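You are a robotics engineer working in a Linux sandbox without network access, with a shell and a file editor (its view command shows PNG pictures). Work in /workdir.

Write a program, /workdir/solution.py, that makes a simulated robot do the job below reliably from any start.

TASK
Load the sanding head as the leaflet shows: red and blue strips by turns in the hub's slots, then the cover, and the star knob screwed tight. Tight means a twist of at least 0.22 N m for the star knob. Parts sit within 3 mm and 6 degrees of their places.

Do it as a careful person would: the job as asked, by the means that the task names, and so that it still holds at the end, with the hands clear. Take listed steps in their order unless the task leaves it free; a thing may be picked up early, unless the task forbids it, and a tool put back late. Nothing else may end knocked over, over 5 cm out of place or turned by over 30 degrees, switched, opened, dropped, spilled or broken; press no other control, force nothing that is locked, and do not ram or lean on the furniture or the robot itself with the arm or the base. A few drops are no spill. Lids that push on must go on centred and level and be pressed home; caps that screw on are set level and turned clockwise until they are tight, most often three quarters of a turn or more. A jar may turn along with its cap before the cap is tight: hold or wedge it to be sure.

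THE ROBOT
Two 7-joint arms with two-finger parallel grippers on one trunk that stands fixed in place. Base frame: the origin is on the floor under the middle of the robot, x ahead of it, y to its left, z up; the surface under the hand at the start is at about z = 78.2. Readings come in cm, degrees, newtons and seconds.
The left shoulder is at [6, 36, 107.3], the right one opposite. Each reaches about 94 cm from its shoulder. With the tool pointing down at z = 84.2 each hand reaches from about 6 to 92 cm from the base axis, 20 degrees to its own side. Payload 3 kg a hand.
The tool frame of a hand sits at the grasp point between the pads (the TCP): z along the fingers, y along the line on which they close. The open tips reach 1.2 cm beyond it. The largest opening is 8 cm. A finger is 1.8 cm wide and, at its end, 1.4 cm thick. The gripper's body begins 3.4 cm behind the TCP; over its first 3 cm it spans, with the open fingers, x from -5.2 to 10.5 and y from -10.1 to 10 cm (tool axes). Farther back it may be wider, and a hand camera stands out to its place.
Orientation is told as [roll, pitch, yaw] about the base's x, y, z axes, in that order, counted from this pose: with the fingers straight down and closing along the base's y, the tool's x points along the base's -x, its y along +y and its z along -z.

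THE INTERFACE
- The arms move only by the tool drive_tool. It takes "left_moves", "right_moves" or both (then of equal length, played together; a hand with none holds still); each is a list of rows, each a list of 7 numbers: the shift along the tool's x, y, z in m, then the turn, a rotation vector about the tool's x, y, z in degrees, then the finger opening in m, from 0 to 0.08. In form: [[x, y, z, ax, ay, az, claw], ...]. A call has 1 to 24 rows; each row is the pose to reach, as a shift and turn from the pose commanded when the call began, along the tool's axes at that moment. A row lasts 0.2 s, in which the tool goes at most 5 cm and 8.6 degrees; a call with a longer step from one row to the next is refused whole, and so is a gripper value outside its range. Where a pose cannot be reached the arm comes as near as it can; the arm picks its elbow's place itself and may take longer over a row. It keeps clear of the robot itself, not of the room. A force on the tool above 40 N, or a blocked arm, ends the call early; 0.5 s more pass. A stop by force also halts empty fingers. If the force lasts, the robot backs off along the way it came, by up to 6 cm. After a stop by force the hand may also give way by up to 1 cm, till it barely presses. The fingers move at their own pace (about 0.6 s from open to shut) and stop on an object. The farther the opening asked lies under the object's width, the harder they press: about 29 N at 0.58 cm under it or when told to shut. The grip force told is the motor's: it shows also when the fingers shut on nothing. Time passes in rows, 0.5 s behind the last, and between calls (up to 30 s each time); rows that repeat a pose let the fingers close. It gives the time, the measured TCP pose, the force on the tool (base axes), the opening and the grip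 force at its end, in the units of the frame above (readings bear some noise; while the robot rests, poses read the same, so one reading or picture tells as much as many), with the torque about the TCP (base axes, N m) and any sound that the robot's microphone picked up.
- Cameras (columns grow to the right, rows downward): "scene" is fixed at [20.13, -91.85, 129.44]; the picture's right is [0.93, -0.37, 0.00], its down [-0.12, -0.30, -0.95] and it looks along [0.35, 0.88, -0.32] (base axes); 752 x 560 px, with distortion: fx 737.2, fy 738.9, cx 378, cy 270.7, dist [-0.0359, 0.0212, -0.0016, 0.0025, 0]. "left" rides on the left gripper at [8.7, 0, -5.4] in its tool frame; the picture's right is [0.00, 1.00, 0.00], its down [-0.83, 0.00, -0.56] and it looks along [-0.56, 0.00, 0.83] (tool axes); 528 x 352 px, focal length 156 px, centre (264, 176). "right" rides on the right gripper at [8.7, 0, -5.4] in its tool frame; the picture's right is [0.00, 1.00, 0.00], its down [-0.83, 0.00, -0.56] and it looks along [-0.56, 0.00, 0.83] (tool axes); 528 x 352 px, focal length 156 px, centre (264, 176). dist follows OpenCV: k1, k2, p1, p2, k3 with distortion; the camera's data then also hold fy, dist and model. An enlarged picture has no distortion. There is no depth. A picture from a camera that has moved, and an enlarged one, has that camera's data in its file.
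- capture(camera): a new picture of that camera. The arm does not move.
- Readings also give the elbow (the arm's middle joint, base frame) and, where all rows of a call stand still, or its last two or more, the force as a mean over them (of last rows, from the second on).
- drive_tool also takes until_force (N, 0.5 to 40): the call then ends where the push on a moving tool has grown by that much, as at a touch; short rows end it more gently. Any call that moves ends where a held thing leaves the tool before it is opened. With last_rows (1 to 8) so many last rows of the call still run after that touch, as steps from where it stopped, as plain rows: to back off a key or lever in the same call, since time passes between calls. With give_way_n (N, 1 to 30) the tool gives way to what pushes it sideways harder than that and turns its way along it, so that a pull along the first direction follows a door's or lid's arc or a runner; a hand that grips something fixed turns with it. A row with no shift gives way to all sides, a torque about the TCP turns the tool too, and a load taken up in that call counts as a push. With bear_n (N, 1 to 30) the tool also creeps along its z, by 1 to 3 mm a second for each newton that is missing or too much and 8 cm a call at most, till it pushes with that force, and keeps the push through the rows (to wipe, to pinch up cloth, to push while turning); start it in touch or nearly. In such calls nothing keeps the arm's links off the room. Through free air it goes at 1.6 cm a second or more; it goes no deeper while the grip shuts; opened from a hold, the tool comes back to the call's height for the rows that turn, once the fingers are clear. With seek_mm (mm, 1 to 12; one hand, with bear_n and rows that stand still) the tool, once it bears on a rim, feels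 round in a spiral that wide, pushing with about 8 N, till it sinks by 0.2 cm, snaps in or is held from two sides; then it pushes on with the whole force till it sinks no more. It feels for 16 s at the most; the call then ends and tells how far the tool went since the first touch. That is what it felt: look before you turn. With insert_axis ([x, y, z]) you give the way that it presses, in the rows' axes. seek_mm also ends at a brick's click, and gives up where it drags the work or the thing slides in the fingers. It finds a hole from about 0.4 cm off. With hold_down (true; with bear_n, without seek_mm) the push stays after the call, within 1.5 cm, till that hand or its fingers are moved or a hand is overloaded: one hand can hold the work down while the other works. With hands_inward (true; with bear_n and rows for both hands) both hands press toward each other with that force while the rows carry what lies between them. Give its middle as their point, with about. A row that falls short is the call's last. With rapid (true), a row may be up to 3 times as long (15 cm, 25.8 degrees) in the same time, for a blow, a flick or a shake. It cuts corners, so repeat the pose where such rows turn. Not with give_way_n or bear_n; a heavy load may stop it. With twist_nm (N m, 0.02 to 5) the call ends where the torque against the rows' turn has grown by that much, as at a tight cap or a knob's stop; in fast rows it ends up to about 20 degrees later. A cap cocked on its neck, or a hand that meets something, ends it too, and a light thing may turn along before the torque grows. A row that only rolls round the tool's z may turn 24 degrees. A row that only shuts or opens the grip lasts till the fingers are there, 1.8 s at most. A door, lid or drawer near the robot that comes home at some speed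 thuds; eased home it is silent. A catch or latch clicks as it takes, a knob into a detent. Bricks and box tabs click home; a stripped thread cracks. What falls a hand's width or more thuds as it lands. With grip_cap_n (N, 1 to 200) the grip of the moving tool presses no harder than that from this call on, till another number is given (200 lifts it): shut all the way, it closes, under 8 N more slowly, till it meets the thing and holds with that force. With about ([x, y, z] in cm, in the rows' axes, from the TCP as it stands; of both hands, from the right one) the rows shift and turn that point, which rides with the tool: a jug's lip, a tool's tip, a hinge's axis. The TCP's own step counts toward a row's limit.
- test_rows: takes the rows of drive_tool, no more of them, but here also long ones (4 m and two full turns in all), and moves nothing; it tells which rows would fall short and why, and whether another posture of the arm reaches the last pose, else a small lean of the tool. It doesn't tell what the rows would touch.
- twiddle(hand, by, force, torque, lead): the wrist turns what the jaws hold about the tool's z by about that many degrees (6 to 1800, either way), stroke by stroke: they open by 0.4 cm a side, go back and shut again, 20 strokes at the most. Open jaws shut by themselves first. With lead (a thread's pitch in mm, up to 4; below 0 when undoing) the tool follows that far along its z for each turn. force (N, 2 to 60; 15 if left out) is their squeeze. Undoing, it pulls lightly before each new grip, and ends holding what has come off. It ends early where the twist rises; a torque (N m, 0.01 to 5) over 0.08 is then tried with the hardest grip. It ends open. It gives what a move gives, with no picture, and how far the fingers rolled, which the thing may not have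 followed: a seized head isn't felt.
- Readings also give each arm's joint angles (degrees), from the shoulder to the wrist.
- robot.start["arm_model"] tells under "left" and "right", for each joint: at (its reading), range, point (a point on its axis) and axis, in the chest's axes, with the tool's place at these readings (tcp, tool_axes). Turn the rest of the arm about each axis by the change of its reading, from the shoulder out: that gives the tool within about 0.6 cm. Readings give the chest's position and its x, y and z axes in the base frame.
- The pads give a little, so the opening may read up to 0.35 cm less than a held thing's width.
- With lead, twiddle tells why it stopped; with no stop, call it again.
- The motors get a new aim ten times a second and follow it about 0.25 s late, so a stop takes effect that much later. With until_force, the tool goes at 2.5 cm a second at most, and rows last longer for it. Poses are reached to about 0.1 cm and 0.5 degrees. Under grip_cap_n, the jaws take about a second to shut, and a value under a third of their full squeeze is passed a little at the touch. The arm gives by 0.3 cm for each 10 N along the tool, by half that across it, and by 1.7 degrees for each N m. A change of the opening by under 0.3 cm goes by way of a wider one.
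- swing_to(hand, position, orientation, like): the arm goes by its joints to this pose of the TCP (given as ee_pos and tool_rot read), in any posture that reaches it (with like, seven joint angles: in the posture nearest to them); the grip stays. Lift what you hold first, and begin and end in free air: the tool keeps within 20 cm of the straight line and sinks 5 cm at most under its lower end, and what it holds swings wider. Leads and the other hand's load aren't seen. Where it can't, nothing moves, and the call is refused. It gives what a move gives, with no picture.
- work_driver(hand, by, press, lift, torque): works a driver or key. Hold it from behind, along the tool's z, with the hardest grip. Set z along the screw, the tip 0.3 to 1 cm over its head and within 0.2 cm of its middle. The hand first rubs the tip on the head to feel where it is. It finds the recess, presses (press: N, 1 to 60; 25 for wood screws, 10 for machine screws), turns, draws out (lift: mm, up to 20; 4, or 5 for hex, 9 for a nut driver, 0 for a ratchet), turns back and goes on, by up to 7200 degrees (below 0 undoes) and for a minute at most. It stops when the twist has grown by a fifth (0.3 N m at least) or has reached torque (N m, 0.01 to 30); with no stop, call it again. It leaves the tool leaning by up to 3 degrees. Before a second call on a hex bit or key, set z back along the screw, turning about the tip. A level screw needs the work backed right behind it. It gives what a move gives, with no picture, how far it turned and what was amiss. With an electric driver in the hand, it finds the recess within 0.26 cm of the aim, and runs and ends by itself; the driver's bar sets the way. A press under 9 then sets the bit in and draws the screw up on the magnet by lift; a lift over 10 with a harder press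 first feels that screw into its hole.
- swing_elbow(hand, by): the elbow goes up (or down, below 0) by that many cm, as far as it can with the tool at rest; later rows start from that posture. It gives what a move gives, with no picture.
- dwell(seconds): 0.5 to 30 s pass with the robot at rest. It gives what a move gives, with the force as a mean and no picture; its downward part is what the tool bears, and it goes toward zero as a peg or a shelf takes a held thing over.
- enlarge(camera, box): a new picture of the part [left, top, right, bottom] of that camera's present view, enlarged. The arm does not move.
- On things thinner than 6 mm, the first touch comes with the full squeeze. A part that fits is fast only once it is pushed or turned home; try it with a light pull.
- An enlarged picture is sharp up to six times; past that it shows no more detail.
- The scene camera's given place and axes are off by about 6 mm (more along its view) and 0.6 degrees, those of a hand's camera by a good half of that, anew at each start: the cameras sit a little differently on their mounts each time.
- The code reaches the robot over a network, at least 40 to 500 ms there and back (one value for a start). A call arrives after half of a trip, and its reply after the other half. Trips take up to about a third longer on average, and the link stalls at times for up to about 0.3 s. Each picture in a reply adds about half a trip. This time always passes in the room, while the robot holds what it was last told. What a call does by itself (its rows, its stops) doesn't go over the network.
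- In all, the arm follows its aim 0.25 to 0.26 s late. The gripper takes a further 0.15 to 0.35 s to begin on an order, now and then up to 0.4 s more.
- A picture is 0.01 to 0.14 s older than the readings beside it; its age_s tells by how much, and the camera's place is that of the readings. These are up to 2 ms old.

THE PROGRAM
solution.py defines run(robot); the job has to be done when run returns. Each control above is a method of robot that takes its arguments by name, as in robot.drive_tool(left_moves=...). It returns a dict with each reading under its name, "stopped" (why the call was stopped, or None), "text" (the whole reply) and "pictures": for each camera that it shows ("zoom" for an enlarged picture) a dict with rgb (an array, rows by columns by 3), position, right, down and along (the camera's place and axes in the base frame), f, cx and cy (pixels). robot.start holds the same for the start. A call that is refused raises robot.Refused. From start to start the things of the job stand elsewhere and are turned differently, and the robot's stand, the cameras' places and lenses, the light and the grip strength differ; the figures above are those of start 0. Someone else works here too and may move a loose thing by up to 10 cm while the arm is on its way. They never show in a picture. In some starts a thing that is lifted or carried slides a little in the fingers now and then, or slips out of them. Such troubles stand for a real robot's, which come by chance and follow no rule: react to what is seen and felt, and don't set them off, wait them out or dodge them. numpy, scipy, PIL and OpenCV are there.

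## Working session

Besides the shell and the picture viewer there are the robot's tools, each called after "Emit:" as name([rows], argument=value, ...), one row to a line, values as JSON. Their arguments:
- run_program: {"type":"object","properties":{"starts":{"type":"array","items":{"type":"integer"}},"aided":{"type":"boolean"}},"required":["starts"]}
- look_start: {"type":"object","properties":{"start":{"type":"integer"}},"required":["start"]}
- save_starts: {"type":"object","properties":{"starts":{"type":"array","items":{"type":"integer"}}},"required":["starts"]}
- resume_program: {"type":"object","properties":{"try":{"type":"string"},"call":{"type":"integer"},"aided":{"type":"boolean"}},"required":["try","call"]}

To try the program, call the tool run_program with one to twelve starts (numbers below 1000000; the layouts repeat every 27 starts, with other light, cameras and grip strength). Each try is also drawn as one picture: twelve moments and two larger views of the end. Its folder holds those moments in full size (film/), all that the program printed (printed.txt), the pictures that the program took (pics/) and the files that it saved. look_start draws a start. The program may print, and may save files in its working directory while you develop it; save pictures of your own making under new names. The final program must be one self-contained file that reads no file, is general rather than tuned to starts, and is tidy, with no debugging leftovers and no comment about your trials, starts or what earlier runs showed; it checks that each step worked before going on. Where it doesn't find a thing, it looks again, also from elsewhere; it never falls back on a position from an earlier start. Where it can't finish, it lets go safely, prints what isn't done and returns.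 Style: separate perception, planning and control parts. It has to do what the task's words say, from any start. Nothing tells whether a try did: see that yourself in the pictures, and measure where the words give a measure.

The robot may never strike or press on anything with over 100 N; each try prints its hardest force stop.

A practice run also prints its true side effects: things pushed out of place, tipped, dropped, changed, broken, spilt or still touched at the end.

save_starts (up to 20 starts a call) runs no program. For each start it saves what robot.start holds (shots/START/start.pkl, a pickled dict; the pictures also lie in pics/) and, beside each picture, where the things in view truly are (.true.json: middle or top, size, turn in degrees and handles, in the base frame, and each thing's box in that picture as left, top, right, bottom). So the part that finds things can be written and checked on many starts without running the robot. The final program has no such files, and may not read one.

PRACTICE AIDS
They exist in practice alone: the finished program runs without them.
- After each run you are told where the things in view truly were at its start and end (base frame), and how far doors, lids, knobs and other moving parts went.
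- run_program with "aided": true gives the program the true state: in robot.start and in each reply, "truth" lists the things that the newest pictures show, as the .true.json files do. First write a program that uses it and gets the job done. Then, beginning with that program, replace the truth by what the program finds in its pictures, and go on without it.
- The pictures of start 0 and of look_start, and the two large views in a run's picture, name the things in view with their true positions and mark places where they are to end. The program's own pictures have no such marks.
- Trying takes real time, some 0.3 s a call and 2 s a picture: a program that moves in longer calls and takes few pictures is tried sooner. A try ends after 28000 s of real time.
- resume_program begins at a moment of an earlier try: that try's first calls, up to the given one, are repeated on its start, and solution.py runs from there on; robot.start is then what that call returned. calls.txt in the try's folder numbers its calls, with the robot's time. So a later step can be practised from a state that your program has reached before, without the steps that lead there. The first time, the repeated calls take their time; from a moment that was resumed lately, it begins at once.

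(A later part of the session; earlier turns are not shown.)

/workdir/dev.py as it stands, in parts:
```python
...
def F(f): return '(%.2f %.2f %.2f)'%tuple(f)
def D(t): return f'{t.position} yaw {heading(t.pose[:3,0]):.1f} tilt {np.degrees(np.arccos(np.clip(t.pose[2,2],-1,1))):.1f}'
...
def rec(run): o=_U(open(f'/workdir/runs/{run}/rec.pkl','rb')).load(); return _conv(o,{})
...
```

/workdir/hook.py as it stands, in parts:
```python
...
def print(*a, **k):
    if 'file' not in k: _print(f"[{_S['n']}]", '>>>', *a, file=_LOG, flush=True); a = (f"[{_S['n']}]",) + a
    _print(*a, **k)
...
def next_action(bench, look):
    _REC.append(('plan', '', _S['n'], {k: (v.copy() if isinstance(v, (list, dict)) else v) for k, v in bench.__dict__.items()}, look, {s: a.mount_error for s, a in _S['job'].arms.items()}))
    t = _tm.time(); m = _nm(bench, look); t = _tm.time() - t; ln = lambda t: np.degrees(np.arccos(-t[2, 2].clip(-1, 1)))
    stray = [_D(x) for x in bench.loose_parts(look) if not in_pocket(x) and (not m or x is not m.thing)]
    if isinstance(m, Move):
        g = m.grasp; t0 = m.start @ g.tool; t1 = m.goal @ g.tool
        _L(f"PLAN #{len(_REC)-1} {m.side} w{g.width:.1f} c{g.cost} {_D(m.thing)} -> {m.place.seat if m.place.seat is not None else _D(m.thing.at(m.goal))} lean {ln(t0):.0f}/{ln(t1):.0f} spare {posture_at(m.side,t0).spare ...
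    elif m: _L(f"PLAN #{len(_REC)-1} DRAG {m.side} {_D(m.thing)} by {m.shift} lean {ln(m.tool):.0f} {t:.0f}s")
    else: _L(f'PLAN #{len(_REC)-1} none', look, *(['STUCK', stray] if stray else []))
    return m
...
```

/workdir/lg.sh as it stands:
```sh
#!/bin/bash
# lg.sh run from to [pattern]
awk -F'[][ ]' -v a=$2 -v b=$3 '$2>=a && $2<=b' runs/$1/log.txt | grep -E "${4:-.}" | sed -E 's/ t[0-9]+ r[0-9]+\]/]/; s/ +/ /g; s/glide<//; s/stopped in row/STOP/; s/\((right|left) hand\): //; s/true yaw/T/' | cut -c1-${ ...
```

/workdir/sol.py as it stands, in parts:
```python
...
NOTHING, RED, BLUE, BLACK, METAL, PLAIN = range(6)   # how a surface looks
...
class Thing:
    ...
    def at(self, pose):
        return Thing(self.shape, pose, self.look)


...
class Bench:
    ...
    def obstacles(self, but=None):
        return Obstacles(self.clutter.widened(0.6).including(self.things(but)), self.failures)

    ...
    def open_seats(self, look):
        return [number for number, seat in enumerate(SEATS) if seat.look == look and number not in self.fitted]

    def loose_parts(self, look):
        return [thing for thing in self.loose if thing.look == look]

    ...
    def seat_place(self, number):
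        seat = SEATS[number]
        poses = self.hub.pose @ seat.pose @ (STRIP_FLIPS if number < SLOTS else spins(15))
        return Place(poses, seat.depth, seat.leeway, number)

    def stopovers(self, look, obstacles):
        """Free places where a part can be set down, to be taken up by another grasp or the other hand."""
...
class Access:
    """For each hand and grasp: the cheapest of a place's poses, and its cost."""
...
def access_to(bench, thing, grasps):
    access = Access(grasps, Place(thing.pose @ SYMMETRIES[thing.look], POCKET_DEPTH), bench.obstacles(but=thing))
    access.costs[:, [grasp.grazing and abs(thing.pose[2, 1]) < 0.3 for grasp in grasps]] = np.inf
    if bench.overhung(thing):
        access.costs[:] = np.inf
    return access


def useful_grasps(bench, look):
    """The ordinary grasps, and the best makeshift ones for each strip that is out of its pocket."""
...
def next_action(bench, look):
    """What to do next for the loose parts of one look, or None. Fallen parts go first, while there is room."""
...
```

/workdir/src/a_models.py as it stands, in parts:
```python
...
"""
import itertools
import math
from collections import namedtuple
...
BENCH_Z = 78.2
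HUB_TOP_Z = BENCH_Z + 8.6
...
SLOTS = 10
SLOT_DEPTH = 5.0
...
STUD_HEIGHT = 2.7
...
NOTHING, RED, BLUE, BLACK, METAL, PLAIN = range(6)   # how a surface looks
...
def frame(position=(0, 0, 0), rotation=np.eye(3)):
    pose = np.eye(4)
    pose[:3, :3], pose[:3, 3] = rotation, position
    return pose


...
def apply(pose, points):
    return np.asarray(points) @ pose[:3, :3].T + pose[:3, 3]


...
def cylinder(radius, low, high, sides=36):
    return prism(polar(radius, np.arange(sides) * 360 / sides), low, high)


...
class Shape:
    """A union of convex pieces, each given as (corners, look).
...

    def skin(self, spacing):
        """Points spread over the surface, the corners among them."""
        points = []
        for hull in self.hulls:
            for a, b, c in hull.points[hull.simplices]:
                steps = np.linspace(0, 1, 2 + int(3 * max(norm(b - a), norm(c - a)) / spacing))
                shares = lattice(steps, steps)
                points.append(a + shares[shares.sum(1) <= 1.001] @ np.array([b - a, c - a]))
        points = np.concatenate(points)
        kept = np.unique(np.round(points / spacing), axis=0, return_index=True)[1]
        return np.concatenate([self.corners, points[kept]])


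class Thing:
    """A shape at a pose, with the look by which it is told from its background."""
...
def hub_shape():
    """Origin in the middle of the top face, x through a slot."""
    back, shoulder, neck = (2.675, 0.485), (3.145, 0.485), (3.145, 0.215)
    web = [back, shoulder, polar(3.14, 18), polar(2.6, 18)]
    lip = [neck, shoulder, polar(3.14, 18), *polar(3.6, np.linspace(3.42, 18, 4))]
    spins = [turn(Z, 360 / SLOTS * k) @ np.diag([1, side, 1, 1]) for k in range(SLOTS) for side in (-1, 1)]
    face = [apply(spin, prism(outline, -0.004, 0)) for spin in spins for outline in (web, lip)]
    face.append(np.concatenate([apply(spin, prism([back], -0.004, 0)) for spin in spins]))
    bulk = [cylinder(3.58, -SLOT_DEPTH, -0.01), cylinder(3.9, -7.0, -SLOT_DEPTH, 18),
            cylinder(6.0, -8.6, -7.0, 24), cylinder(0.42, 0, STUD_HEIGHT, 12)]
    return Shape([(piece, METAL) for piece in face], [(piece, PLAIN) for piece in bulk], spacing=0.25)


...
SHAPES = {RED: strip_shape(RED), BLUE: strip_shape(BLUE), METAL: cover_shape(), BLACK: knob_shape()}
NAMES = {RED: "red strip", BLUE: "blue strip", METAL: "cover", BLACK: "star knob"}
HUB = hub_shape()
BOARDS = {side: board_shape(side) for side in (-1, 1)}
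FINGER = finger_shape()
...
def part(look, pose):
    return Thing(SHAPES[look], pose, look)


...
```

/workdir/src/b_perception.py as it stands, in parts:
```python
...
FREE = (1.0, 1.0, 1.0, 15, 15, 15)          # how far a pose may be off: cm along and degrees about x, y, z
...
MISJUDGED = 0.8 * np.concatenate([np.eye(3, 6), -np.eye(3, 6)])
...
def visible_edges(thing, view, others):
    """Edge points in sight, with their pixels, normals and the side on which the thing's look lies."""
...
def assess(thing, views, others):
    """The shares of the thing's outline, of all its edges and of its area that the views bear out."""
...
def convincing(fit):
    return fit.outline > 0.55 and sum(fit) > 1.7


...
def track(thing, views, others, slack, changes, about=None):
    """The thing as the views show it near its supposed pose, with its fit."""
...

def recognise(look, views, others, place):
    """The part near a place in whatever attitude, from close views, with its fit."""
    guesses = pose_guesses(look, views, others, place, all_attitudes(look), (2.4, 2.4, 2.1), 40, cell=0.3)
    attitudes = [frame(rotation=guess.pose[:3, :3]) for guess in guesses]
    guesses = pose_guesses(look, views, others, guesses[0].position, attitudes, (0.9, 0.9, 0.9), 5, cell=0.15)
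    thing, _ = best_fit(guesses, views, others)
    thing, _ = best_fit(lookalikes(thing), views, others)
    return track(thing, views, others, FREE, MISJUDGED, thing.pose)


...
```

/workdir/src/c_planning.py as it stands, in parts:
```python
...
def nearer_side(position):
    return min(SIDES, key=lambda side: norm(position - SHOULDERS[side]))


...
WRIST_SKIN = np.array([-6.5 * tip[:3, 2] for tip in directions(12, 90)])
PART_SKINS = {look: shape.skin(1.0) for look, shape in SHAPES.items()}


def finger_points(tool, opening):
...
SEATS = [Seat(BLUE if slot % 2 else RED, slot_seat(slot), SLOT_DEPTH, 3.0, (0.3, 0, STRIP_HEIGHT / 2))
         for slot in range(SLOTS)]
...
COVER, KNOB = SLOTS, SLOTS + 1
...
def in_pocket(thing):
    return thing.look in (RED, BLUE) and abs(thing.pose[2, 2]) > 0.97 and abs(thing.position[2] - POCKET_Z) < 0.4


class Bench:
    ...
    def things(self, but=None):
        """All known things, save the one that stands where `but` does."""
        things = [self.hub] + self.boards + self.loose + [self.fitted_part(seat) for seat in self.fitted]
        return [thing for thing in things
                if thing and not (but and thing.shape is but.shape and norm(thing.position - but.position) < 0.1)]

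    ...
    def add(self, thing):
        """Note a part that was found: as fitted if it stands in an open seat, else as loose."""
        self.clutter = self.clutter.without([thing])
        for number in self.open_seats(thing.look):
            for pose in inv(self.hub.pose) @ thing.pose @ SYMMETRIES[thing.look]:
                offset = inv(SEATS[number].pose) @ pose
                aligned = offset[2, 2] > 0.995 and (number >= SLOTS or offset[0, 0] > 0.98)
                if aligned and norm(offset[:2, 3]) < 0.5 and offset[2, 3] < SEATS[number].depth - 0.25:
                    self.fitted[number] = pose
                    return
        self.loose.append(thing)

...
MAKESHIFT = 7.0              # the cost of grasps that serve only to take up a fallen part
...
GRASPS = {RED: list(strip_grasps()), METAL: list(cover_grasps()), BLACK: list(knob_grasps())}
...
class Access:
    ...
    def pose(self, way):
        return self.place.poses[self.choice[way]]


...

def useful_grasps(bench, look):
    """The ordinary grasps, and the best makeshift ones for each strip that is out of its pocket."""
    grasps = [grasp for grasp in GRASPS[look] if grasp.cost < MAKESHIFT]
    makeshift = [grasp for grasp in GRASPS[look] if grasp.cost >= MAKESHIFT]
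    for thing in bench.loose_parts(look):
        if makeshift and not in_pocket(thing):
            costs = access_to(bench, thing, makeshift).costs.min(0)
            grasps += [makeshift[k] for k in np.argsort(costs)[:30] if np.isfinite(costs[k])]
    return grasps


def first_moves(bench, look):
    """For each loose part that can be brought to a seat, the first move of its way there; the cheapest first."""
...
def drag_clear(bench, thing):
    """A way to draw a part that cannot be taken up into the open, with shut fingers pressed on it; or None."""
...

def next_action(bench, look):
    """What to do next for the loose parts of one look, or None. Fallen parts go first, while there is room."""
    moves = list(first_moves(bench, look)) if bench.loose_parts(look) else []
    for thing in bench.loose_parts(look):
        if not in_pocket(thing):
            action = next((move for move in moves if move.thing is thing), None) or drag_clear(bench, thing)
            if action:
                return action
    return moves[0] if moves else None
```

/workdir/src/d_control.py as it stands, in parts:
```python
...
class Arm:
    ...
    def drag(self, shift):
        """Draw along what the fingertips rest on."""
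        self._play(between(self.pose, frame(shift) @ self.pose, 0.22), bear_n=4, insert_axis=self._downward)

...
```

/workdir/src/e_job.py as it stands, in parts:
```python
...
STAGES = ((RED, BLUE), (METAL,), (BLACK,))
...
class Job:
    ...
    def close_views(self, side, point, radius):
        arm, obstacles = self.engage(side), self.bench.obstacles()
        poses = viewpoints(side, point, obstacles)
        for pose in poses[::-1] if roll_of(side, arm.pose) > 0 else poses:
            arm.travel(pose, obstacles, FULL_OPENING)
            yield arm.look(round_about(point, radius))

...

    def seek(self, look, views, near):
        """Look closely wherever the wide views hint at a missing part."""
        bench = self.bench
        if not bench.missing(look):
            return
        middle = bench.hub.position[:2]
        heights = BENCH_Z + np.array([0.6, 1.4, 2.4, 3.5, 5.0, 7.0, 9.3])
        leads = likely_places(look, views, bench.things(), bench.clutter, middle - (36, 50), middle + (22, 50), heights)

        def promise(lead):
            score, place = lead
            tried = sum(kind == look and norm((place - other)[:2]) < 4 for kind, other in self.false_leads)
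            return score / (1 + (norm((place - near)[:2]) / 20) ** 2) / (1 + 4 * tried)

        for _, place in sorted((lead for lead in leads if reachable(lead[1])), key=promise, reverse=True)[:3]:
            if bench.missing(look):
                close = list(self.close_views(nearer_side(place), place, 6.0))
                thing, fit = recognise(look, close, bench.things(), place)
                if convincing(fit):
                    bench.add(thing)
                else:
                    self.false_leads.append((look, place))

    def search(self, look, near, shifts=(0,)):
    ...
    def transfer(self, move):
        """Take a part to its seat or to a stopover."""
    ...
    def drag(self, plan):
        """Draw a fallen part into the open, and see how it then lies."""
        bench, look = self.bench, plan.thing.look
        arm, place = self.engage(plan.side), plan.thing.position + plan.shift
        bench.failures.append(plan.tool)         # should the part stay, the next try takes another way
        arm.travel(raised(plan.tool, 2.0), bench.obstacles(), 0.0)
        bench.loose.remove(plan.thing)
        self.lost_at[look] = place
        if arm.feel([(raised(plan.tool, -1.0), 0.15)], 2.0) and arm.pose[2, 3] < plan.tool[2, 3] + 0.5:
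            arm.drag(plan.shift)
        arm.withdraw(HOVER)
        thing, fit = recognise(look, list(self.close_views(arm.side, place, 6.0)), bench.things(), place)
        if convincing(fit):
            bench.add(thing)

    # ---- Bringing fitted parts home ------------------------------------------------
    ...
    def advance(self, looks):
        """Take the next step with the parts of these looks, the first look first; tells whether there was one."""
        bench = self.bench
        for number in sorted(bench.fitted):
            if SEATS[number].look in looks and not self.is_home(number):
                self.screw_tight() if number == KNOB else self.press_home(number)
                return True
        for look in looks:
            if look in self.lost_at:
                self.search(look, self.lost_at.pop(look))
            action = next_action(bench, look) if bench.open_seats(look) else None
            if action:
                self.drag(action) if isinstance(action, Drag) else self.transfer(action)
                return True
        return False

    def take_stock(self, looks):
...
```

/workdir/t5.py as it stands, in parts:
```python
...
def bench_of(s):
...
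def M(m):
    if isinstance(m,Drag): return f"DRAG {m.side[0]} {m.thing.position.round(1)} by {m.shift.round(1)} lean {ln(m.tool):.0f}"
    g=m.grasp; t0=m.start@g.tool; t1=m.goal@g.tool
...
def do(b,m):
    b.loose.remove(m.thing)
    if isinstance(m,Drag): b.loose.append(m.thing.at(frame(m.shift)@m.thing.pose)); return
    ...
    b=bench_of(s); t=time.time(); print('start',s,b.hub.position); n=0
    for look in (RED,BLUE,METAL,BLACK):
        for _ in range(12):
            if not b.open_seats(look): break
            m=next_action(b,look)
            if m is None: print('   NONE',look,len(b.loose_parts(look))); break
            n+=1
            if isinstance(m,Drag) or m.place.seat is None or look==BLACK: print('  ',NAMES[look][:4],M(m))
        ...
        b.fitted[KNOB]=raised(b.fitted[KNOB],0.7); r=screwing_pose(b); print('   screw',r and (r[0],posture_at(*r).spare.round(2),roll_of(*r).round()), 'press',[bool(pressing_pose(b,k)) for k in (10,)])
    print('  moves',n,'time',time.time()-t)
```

```bash
cd /workdir && W=220 ./lg.sh 016_start16 880 1100 'PLAN|>>>|recognise\+' | head -30; cat t8.py; cat > t9.py <<'E'
from t5 import *
b=bench_of(16)
for _ in range(4):
    m=next_action(b,RED); print(M(m)); do(b,m)
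th=b.loose_parts(RED)[0]; g=useful_grasps(b,RED); a=access_to(b,th,g)
print(D(th))
for s in (0,1):
    print([(k,g[k].width,round(a.costs[s,k],1)) for k in np.flatnonzero(np.isfinite(a.costs[s]))])
ob=b.obstacles()
for n in b.open_seats(RED):
    c=Access(g,b.seat_place(n),ob)
    for s in (0,1): print('seat',n,s,[(k,round(c.costs[s,k],1)) for k in np.flatnonzero(np.isfinite(c.costs[s]))])
for p in b.stopovers(RED,ob):
    c=Access(g,p,ob); print(D(th.at(p.poses[0])),(c.costs+a.costs).min())
E
python t9.py 2>&1 | sed 's/np.int64//g; s/np.float64//g' | cut -c1-600
```

```text
[881] PLAN #270 none 1
[900] PLAN #276 left w5.2 c3.0 blue [88.95 6.56 81.56] yaw -91.9 tilt 0.2 -> 7 lean 35/35 spare 1.5/2.5 roll -80/55 1s
[917] >>> Setback: the hub is not where it was.
[935] PLAN #284 none 1
[954] PLAN #290 left w5.2 c3.0 blue [88.84 6.59 81.56] yaw -92.3 tilt 0.2 -> blue [57.74 0. 80.65] yaw 180.0 tilt 0.0 lean 35/35 spare 1.6/20.4 roll -79/67 1s
[967] PLAN #293 none 1
[967] PLAN #294 right w5.2 c3.0 blue [57.74 0. 80.65] yaw 180.0 tilt 0.0 -> 7 lean 15/15 spare 19.8/11.6 roll -33/-20 0s
[984] PLAN #300 none 1
[1012] PLAN #309 none 1
[1036] PLAN #318 none 1
[1036] >>> Giving up: no way was found to go on.
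[1039] >>> Not done: red strip in slot 9, star knob.
[1039] >>> calls 1039 robot s 2458.4 real s 2714
from t5 import *
def bench_rec(run,idx,R=None):
    R=R or rec(run); r=R[idx]; b=Bench(); b.__dict__.update(r[3]); return b,r[4]
if __name__=='__main__':
    b,look=bench_rec('011_start6',87)
    k=b.loose_parts(BLACK)[0]
    a=Access(BLACK,Place(k.pose@SYMMETRIES[BLACK],POCKET_DEPTH),b.obstacles(but=k)); s=Access(BLACK,b.seat_place(KNOB),b.obstacles())
    i=[n for n,g in enumerate(GRASPS[BLACK]) if screws(g)]; print(i,a.costs[:,i],s.costs[:,i])
    ims=[reliefim(b.obstacles().tight)]
    b,look=bench_rec('011_start9',14)
    k=b.loose_parts(RED)[-1]; print(D(k))
    a=Access(RED,Place(k.pose@SYMMETRIES[RED],POCKET_DEPTH),b.obstacles(but=k)); print(np.argwhere(np.isfinite(a.costs)).T, len(GRASPS[RED]))
    ims.append(reliefim(b.obstacles().tight))
    cv2.imwrite('m.png',np.hstack(ims)[...,::-1])
r w0.7 c0.0 (72,-25)->0 lean 0/0 sp 14.2/6.4
r w0.7 c0.0 (70,7)->6 lean 0/0 sp 3.3/6.0
r w0.7 c0.0 (76,-25)->2 lean 5/5 sp 9.3/1.5
r w0.7 c0.0 (81,-25)->4 lean 5/5 sp 4.8/1.3
[84.3   6.5  81.55] yaw -92.0 tilt 0.0
[]
[]
seat 8 0 [((19), (3.0)), ((20), (2.3)), ((21), (1.8)), ((22), (1.8)), ((23), (1.6)), ((24), (1.9)), ((25), (1.8)), ((26), (2.4)), ((27), (2.3)), ((28), (2.7)), ((29), (2.7)), ((30), (3.0)), ((31), (3.0)), ((32), (3.3)), ((33), (3.3)), ((48), (1.8)), ((49), (1.5)), ((50), (1.7)), ((51), (2.2)), ((52), (2.6)), ((53), (2.9)), ((54), (3.2)), ((55), (3.5)), ((56), (3.8)), ((57), (4.1)), ((58), (4.5)), ((65), (4.4)), ((66), (4.1)), ((67), (3.8)), ((68), (3.4)), ((69), (3.1)), ((70), (2.8)), ((90), (3.1)), ((91), (2.4)), ((92), (1.9)), ((93), (2.0)), ((94), (1.8)), ((95), (2.1)), ((96), (2.0)), ((97)
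seat 8 1 [((6), (6.9)), ((8), (3.2)), ((9), (2.7)), ((10), (1.9)), ((11), (1.9)), ((12), (1.5)), ((13), (1.4)), ((14), (1.2)), ((15), (1.1)), ((16), (1.0)), ((17), (1.0)), ((18), (1.0)), ((19), (1.0)), ((20), (1.1)), ((21), (1.1)), ((22), (1.4)), ((23), (1.4)), ((34), (6.3)), ((35), (5.3)), ((36), (4.3)), ((37), (3.5)), ((38), (3.2)), ((39), (2.9)), ((40), (2.6)), ((41), (2.2)), ((42), (1.6)), ((43), (1.3)), ((44), (1.1)), ((45), (1.1)), ((46), (1.2)), ((47), (1.6)), ((48), (2.1)), ((59), (6.3)), ((60), (5.3)), ((61), (4.3)), ((62), (3.5)), ((63), (3.2)), ((64), (2.9)), ((82), (2.3)), ((84), (
[ 71.6  -24.9   81.55] yaw -93.0 tilt 0.0 inf
[70.5   7.1  81.55] yaw -92.0 tilt 0.0 inf
[ 76.2  -25.1   81.55] yaw -93.0 tilt 0.0 inf
[ 80.8  -25.3   81.55] yaw -93.0 tilt 0.0 inf
[57.5   0.   78.65] yaw 0.0 tilt 90.0 inf
[57.5   0.   78.65] yaw 45.0 tilt 90.0 inf
[57.5   0.   78.65] yaw 90.0 tilt 90.0 inf
[57.5   0.   78.65] yaw 135.0 tilt 90.0 inf
[57.5   0.   78.65] yaw 180.0 tilt 90.0 inf
[57.5   0.   78.65] yaw -135.0 tilt 90.0 inf
[57.5   0.   78.65] yaw -90.0 tilt 90.0 inf
[57.5   0.   78.65] yaw -45.0 tilt 90.0 inf
[57.5   0.   80.65] yaw 0.0 tilt 0.0 inf
[57.5   0.   80.65] yaw 90.0 tilt 0.0 inf
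[57.5   0.   80.65] yaw 180.0 tilt 0.0 inf
[57.5   0.   80.65] yaw -90.0 tilt 0.0 inf
[57.5   0.   80.79] yaw 0.0 tilt 90.0 inf
[57.5   0.   80.79] yaw 90.0 tilt 90.0 inf
[57.5   0.   80.79] yaw 180.0 tilt 90.0 inf
[57.5   0.   80.79] yaw -90.0 tilt 90.0 inf
[57.5  0.  80.8] yaw 0.0 tilt 90.0 inf
[57.5  0.  80.8] yaw 90.0 tilt 90.0 inf
[57.5  0.  80.8] yaw 180.0 tilt 90.0 inf
[57.5  0.  80.8] yaw -90.0 tilt 90.0 inf
[57.5  -8.   78.65] yaw 0.0 tilt 90.0 inf
[57.5  -8.   78.65] yaw 45.0 tilt 90.0 inf
[57.5  -8.   78.65] yaw 90.0 tilt 90.0 inf
[57.5  -8.   78.65] yaw 135.0 tilt 90.0 inf
[57.5  -8.   78.65] yaw 180.0 tilt 90.0 inf
[57.5  -8.   78.65] yaw -135.0 tilt 90.0 inf
[57.5  -8.   78.65] yaw -90.0 tilt 90.0 inf
[57.5  -8.   78.65] yaw -45.0 tilt 90.0 inf
[57.5  -8.   80.65] yaw 0.0 tilt 0.0 inf
[57.5  -8.   80.65] yaw 90.0 tilt 0.0 inf
[57.5  -8.   80.65] yaw 180.0 tilt 0.0 inf
[57.5  -8.   80.65] yaw -90.0 tilt 0.0 inf
[57.5  -8.   80.79] yaw 0.0 tilt 90.0 inf
[57.5  -8.   80.79] yaw 90.0 tilt 90.0 inf
[57.5  -8.   80.79] yaw 180.0 tilt 90.0 inf
[57.5  -8.   80.79] yaw -90.0 tilt 90.0 inf
[57.5 -8.  80.8] yaw 0.0 tilt 90.0 inf
[57.5 -8.  80.8] yaw 90.0 tilt 90.0 inf
[57.5 -8.  80.8] yaw 180.0 tilt 90.0 inf
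[57.5 -8.  80.8] yaw -90.0 tilt 90.0 inf
```

```bash
cd /workdir && python - <<'E'
import re
def sub(f,a,b,n=1):
    s=open(f).read(); assert s.count(a)==n,(f,a,s.count(a)); open(f,'w').write(s.replace(a,b))
open('ed.py','w').write('''def sub(f,a,b,n=1):
    f='/workdir/'+{'a':'src/a_models.py','b':'src/b_perception.py','c':'src/c_planning.py','d':'src/d_control.py','e':'src/e_job.py'}.get(f,f)
    s=open(f).read(); assert s.count(a)==n,(f,a,s.count(a)); open(f,'w').write(s.replace(a,b))
''')
from ed import sub
sub('a','import itertools\n','import copy\nimport itertools\n')
sub('a','''    def skin(self, spacing):''','''    def depth(self, points):
        """How deep inside the shape each point lies; negative outside."""
        return -np.maximum.reduceat(points @ self.planes[:, :3].T + self.planes[:, 3], self.starts, 1).min(1)

    def skin(self, spacing):''')
sub('a','''    bulk = [cylinder(3.58, -SLOT_DEPTH, -0.01), cylinder(3.9, -7.0, -SLOT_DEPTH, 18),
            cylinder(6.0, -8.6, -7.0, 24), cylinder(0.42, 0, STUD_HEIGHT, 12)]
    return Shape([(piece, METAL) for piece in face], [(piece, PLAIN) for piece in bulk], spacing=0.25)''','''    bulk = [(cylinder(3.58, -SLOT_DEPTH, -0.01), PLAIN), (cylinder(3.9, -7.0, -SLOT_DEPTH, 18), PLAIN),
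            (cylinder(6.0, -8.6, -7.0, 24), BLACK), (cylinder(0.42, 0, STUD_HEIGHT, 12), PLAIN)]
    return Shape([(piece, METAL) for piece in face], bulk, spacing=0.25)''')
sub('a','''HUB = hub_shape()
''','''PART_SKINS = {look: shape.skin(1.0) for look, shape in SHAPES.items()}
HUB = hub_shape()
''')
sub('c','''PART_SKINS = {look: shape.skin(1.0) for look, shape in SHAPES.items()}
''','')
sub('b','''def recognise(look, views, others, place):
    """The part near a place in whatever attitude, from close views, with its fit."""''','''def has_room(thing, others):
    """Whether a part could be where it seems to be: neither sunk into the bench nor inside something else."""
    points = apply(thing.pose, PART_SKINS[thing.look])
    depths = [BENCH_Z - points[:, 2]] + [other.shape.depth(apply(inv(other.pose), points)) for other in others]
    return np.mean(np.max(depths, 0) > 0.25) < 0.3


def recognise(look, views, others, place):
    """The part that close views show near a place, in whatever attitude; or None."""''')
sub('b','''    return track(thing, views, others, FREE, MISJUDGED, thing.pose)
''','''    thing, fit = track(thing, views, others, FREE, MISJUDGED, thing.pose)
    return thing if convincing(fit) and has_room(thing, others) else None
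''')
sub('e','''                close = list(self.close_views(nearer_side(place), place, 6.0))
                thing, fit = recognise(look, close, bench.things(), place)
                if convincing(fit):
                    bench.add(thing)
                else:
                    self.false_leads.append((look, place))
''','''                self.examine(look, place, nearer_side(place))
''')
sub('e','''    def seek(self, look, views, near):''','''    def examine(self, look, place, side):
        """Look closely for a part near a place."""
        thing = recognise(look, list(self.close_views(side, place, 6.0)), self.bench.things(), place)
        if thing:
            self.bench.add(thing)
        else:
            self.false_leads.append((look, place))

    def seek(self, look, views, near):''')
sub('e','''        thing, fit = recognise(look, list(self.close_views(arm.side, place, 6.0)), bench.things(), place)
        if convincing(fit):
            bench.add(thing)
''','''        self.examine(look, place, arm.side)
''')
sub('c','''and offset[2, 3] < SEATS[number].depth - 0.25:''','''and -0.5 < offset[2, 3] < SEATS[number].depth - 0.25:''')
s=open('src/c_planning.py').read(); i=s.index('def next_action')
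s=s[:i]+'''def shut_in(bench, thing):
    """Whether no hand could take a part up any more once the slots are filled."""
    later = copy.copy(bench)
    later.fitted = {slot: SEATS[slot].pose for slot in range(SLOTS)}
    return np.isinf(access_to(later, thing, ordinary_grasps(thing.look)).costs).all()


def next_action(bench, looks):
    """What to do next for the loose parts of these looks, or None.

    The looks take their turns in order, but parts that have fallen or would be shut in go first, while there is room.
    """
    looks = [look for look in looks if bench.open_seats(look) and bench.loose_parts(look)]
    moves = [move for look in looks for move in first_moves(bench, look)]
    for thing in itertools.chain(*map(bench.loose_parts, looks)):
        move = next((move for move in moves if move.thing is thing), None)
        action = (move if shut_in(bench, thing) else None) if in_pocket(thing) else move or drag_clear(bench, thing)
        if action:
            return action
    return moves[0] if moves else None
'''
open('src/c_planning.py','w').write(s)
sub('c','''def useful_grasps(bench, look):
    """The ordinary grasps, and the best makeshift ones for each strip that is out of its pocket."""
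    grasps = [grasp for grasp in GRASPS[look] if grasp.cost < MAKESHIFT]
''','''def ordinary_grasps(look):
    return [grasp for grasp in GRASPS[look] if grasp.cost < MAKESHIFT]


def useful_grasps(bench, look):
    """The ordinary grasps, and the best makeshift ones for each strip that is out of its pocket."""
    grasps = ordinary_grasps(look)
''')
sub('e','''            action = next_action(bench, look) if bench.open_seats(look) else None
            if action:
                self.drag(action) if isinstance(action, Drag) else self.transfer(action)
                return True
        return False
''','''        action = next_action(bench, looks)
        if action:
            self.drag(action) if isinstance(action, Drag) else self.transfer(action)
        return action is not None
''')
sub('e','''"""Take the next step with the parts of these looks, the first look first; tells whether there was one."""''','''"""Take the next step with the parts of these looks; tells whether there was one."""''')
sub('hook.py','for x in bench.loose_parts(look) if not','for x in bench.loose if x.look in look and not')
sub('t5.py','''    for look in (RED,BLUE,METAL,BLACK):
        for _ in range(12):
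            if not b.open_seats(look): break
            m=next_action(b,look)
            if m is None: print('   NONE',look,len(b.loose_parts(look))); break
            n+=1''','''    order=''
    for looks in STAGES:
        for _ in range(22):
            if not any(map(b.open_seats,looks)): break
            m=next_action(b,looks)
            if m is None: print('   NONE',looks,len(b.loose)); break
            n+=1; look=m.thing.look; order+=NAMES[look][0]''')
sub('t5.py',"print('  moves',n,","print('  moves',n,order,")
E
./build.sh hook.py
cat > t9.py <<'E'
from dev import *
for run in ('016_start7','016_start16','016_start2','016_start3'):
    R=rec(run)
    for i,r in enumerate(R):
        if r[0]=='fit' and r[1].startswith('recognise') and (i+1==len(R) or not R[i+1][1].startswith('recognise') or R[i+1][0]!='fit'):
            t=r[8]; pts=apply(t.pose,PART_SKINS[t.look])
            d=np.max([BENCH_Z-pts[:,2]]+[o.shape.depth(apply(inv(o.pose),pts)) for o in r[5]],0)
            f=assess(t,r[4],r[5]); n=sum(len(visible_edges(t,v,r[5])[0]) for v in r[4]); n0=sum(len(visible_edges(t,v,[])[0]) for v in r[4])
            print(run,i,NAMES[t.look],D(t),F(f),convincing(f),'in %.2f'%np.mean(d>0.25),n,n0)
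hub=Thing(HUB,frame((70,0,HUB_TOP_Z)))
for n in (0,COVER,KNOB):
    t=part(SEATS[n].look,hub.pose@SEATS[n].pose); pts=apply(t.pose,PART_SKINS[t.look]); print(n,np.mean(HUB.depth(apply(inv(hub.pose),pts))>0.25))
E
python t9.py; (python t5.py $(seq 0 13) > p1.txt &) ; python t5.py $(seq 14 26) > p2.txt; sleep 20; cat p1.txt p2.txt | grep -v screw | cut -c1-150
```

```text
016_start7 13 cover [67.47 -7.25 86.72] yaw -64.1 tilt 89.8 (0.29 0.31 0.87) False in 0.31 473 596
016_start7 17 cover [63.18 20.7  79.89] yaw -61.8 tilt 0.2 (1.00 0.92 1.00) True in 0.00 662 662
016_start7 23 star knob [70.5  -1.96 80.14] yaw 132.1 tilt 71.4 (0.58 0.33 0.98) True in 0.23 281 462
016_start7 28 star knob [70.28 -7.78 78.7 ] yaw -145.0 tilt 41.8 (0.72 0.37 1.00) True in 0.52 84 467
016_start7 106 star knob [62.81 -4.67 82.12] yaw 126.3 tilt 96.9 (0.76 0.56 0.78) True in 0.12 41 501
016_start7 115 star knob [63.62 -4.27 78.3 ] yaw -72.1 tilt 83.9 (0.75 0.55 0.89) True in 0.67 31 496
016_start7 120 star knob [68.68 -6.79 85.53] yaw 179.6 tilt 110.6 (0.36 0.35 0.95) False in 0.67 34 513
016_start7 125 star knob [57.73 -1.71 77.46] yaw -97.7 tilt 119.5 (0.31 0.25 0.12) False in 0.68 412 487
016_start7 131 star knob [69.72 -7.99 77.93] yaw 162.4 tilt 48.5 (1.00 0.73 1.00) True in 0.76 49 463
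016_start16 13 cover [ 77.52 -10.72  85.1 ] yaw -51.3 tilt 92.1 (0.29 0.34 0.95) False in 0.62 284 626
016_start16 18 cover [77.67 -9.94 82.19] yaw -32.3 tilt 3.9 (0.71 0.83 0.91) True in 0.46 143 622
016_start16 24 star knob [80.49 -6.99 80.37] yaw 132.9 tilt 73.5 (0.60 0.30 0.99) True in 0.22 246 486
016_start16 29 star knob [ 81.15 -12.78  79.63] yaw 174.0 tilt 84.1 (0.42 0.21 0.98) False in 0.38 177 511
016_start16 34 star knob [ 75.23 -10.44  81.34] yaw 92.9 tilt 82.3 (0.40 0.75 0.60) False in 0.72 28 456
016_start16 73 red strip [ 80.56 -25.29  81.6 ] yaw -92.9 tilt 0.1 (0.90 0.86 0.97) True in 0.00 1163 1401
016_start16 93 blue strip [79.78  6.69 81.56] yaw -92.4 tilt 0.2 (0.99 0.92 0.99) True in 0.00 1092 1332
016_start16 107 blue strip [ 66.91 -24.63  81.55] yaw -93.0 tilt 0.3 (0.97 0.88 0.97) True in 0.00 1213 1400
016_start16 121 blue strip [ 66.95 -24.52  81.6 ] yaw -93.2 tilt 0.1 (0.96 0.85 0.96) True in 0.00 1244 1400
016_start16 145 blue strip [ 85.45 -25.58  81.59] yaw -92.6 tilt 0.0 (0.95 0.90 0.97) True in 0.00 1235 1396
016_start16 159 blue strip [79.8   6.62 81.55] yaw -92.5 tilt 0.2 (0.99 0.93 0.99) True in 0.00 1095 1332
016_start16 187 blue strip [79.96  6.62 81.55] yaw -92.5 tilt 0.1 (0.97 0.91 0.96) True in 0.00 1115 1334
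016_start16 201 blue strip [ 85.52 -25.54  81.57] yaw -92.5 tilt 0.1 (0.93 0.89 0.98) True in 0.00 1260 1395
016_start16 222 blue strip [88.92  6.4  81.55] yaw -91.8 tilt 0.2 (0.99 0.92 0.98) True in 0.00 1105 1337
016_start16 240 blue strip [57.42  0.09 80.66] yaw -89.4 tilt 0.0 (0.99 0.94 1.00) True in 0.00 1267 1267
016_start16 261 blue strip [88.98  6.54 81.54] yaw -91.7 tilt 0.3 (0.98 0.91 1.00) True in 0.00 1037 1282
016_start16 275 blue strip [88.95  6.56 81.56] yaw -91.9 tilt 0.2 (0.98 0.90 0.99) True in 0.00 1042 1284
016_start16 289 blue strip [88.84  6.59 81.56] yaw -92.3 tilt 0.2 (0.93 0.89 0.98) True in 0.00 1124 1336
016_start16 308 red strip [84.22  6.67 81.54] yaw -92.3 tilt 0.4 (0.95 0.92 0.99) True in 0.00 1080 1331
016_start16 317 red strip [84.22  6.64 81.54] yaw -92.3 tilt 0.4 (0.96 0.90 0.98) True in 0.00 1083 1331
016_start2 12 cover [63.12 24.06 79.91] yaw -59.9 tilt 0.1 (1.00 0.88 1.00) True in 0.00 660 660
016_start2 18 star knob [70.55  2.92 80.22] yaw 130.4 tilt 72.1 (0.45 0.28 0.98) False in 0.23 240 486
016_start2 23 star knob [69.87 -4.21 79.89] yaw 165.5 tilt 54.3 (0.49 0.24 1.00) False in 0.33 205 470
016_start2 27 star knob [ 62.74 -23.97  80.35] yaw 48.6 tilt 0.3 (0.99 0.96 1.00) True in 0.00 420 428
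016_start3 13 cover [77.62 -0.7  84.97] yaw -49.1 tilt 97.0 (0.23 0.30 0.97) False in 0.64 291 622
016_start3 17 cover [73.   25.33 79.91] yaw -57.6 tilt 0.2 (0.98 0.91 1.00) True in 0.00 660 660
016_start3 23 star knob [80.03  2.94 80.47] yaw 101.4 tilt 107.5 (0.26 0.27 0.98) False in 0.36 180 509
016_start3 28 star knob [80.9  -4.61 82.2 ] yaw 35.0 tilt 106.6 (0.48 0.38 0.89) False in 0.00 314 488
016_start3 32 star knob [ 71.44 -28.75  80.37] yaw -6.9 tilt 0.1 (0.98 0.96 1.00) True in 0.00 418 418
0 0.16161616161616163
10 0.0
11 0.0
start 0 [67.5 10.  86.8]
   star l w3.5 c0.0 (58,-17)->11 lean 5/5 sp 7.8/15.7
  moves 12 rrrrrbbbbbcs time 30.623589992523193
start 1 [ 77.5 -10.   86.8]
   star r w3.5 c0.0 (72,-34)->11 lean 5/5 sp 15.8/6.4
  moves 12 rrrrrbbbbbcs time 36.722877740859985
start 2 [67.5  0.  86.8]
   star r w3.5 c0.0 (63,-24)->11 lean 0/0 sp 22.5/9.4
  moves 12 rrrrrbbbbbcs time 29.680365562438965
start 3 [77.5  0.  86.8]
   star r w3.5 c0.0 (72,-29)->11 lean 10/10 sp 16.7/4.1
  moves 12 rrrrrbbbbbcs time 26.59410047531128
start 4 [72.5 10.  86.8]
   star r w3.5 c0.0 (67,-18)->11 lean 10/10 sp 17.2/3.3
  moves 12 rrrrrbbbbbcs time 25.41209316253662
start 5 [72.5  5.  86.8]
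   star r w3.5 c0.0 (71,-24)->11 lean 5/5 sp 15.7/4.3
  moves 12 rrrrrbbbbbcs time 25.308074951171875
start 6 [72.5  0.  86.8]
   star r w3.5 c0.0 (55,-36)->11 lean 5/5 sp 29.3/6.3
  moves 12 rrrrrbbbbbcs time 24.49311375617981
start 7 [67.5 -5.  86.8]
   star r w4.0 c1.0 (59,-36)->[47.5  -8.   79.73] yaw 86.7 tilt 59.0 lean 41/41 sp 26.1/27.7
   star r w4.0 c1.0 (48,-8)->11 lean 14/45 sp 28.3/18.5
  moves 13 rrrrrbbbbbcss time 28.940308094024658
start 8 [67.5  0.  86.8]
   star r w3.5 c0.0 (65,-30)->11 lean 0/0 sp 20.8/9.4
  moves 12 rrrrrbbbbbcs time 30.521106958389282
start 9 [67.5  5.  86.8]
   star r w3.5 c0.0 (65,-20)->11 lean 0/0 sp 19.6/6.7
  moves 12 rrrrrbbbbbcs time 31.979599475860596
start 10 [67.5 -5.  86.8]
   star r w3.5 c0.0 (72,-35)->11 lean 0/0 sp 14.0/11.7
  moves 12 rrrrrbbbbbcs time 28.885207891464233
start 11 [67.5 -5.  86.8]
   star r w3.5 c0.0 (69,-31)->11 lean 0/0 sp 17.0/11.7
  moves 12 rrrrrbbbbbcs time 29.36356496810913
start 12 [67.5 10.  86.8]
   star r w3.5 c0.0 (59,-18)->11 lean 5/5 sp 23.6/5.6
  moves 12 rrrrrbbbbbcs time 23.76697587966919
start 13 [67.5  0.  86.8]
   star r w4.0 c1.0 (64,-32)->11 lean 43/15 sp 20.7/14.6
  moves 12 rrrrrbbbbbcs time 15.10100245475769
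start 14 [72.5 10.  86.8]
   star r w3.5 c0.0 (82,-25)->11 lean 10/10 sp 6.9/3.3
  moves 12 rrrrrbbbbbcs time 27.40462064743042
start 15 [67.5 -5.  86.8]
   star r w3.5 c0.0 (63,-29)->11 lean 0/0 sp 22.9/11.7
  moves 12 rrrrrbbbbbcs time 29.048139095306396
start 16 [ 77.5 -10.   86.8]
   star r w3.5 c0.0 (69,-40)->11 lean 5/5 sp 19.4/6.4
  moves 12 rrrrrbbbbbcs time 33.58429956436157
start 17 [72.5 -5.  86.8]
   star r w4.0 c1.0 (77,-39)->11 lean 35/55 sp 10.1/15.4
  moves 12 rrrrrbbbbbcs time 29.841641664505005
start 18 [67.5 10.  86.8]
   star l w3.5 c0.0 (60,-15)->11 lean 0/0 sp 6.2/13.8
  moves 12 rrrrrbbbbbcs time 27.831680059432983
start 19 [72.5  0.  86.8]
   star r w3.5 c0.0 (74,-27)->11 lean 5/5 sp 13.2/6.8
  moves 12 rrrrrbbbbbcs time 26.13278579711914
start 20 [72.5 -5.  86.8]
   star r w3.5 c0.0 (70,-35)->11 lean 0/0 sp 16.8/7.2
  moves 12 rrrrrbbbbbcs time 23.603503465652466
start 21 [77.5  0.  86.8]
   star r w3.5 c0.0 (79,-27)->11 lean 10/10 sp 9.9/4.1
  moves 12 rrrrrbbbbbcs time 25.43842363357544
start 22 [67.5 -5.  86.8]
   star r w3.5 c0.0 (64,-40)->11 lean 0/0 sp 22.5/11.7
  moves 12 rrrrrbbbbbcs time 29.985265493392944
start 23 [ 72.5 -10.   86.8]
   star r w3.5 c0.0 (69,-44)->11 lean 0/0 sp 16.5/9.2
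  moves 12 rrrrrbbbbbcs time 27.20319628715515
start 24 [72.5  0.  86.8]
   star r w3.5 c0.0 (65,-29)->11 lean 5/5 sp 22.5/6.8
  moves 12 rrrrrbbbbbcs time 31.308456659317017
start 25 [67.5  0.  86.8]
   star r w3.5 c0.0 (65,-29)->11 lean 0/0 sp 20.8/9.4
  moves 12 rrrrrbbbbbcs time 29.157686948776245
start 26 [67.5  0.  86.8]
   star r w3.5 c0.0 (53,-31)->11 lean 5/5 sp 31.8/10.2
  moves 12 rrrrrbbbbbcs time 28.397313833236694
```

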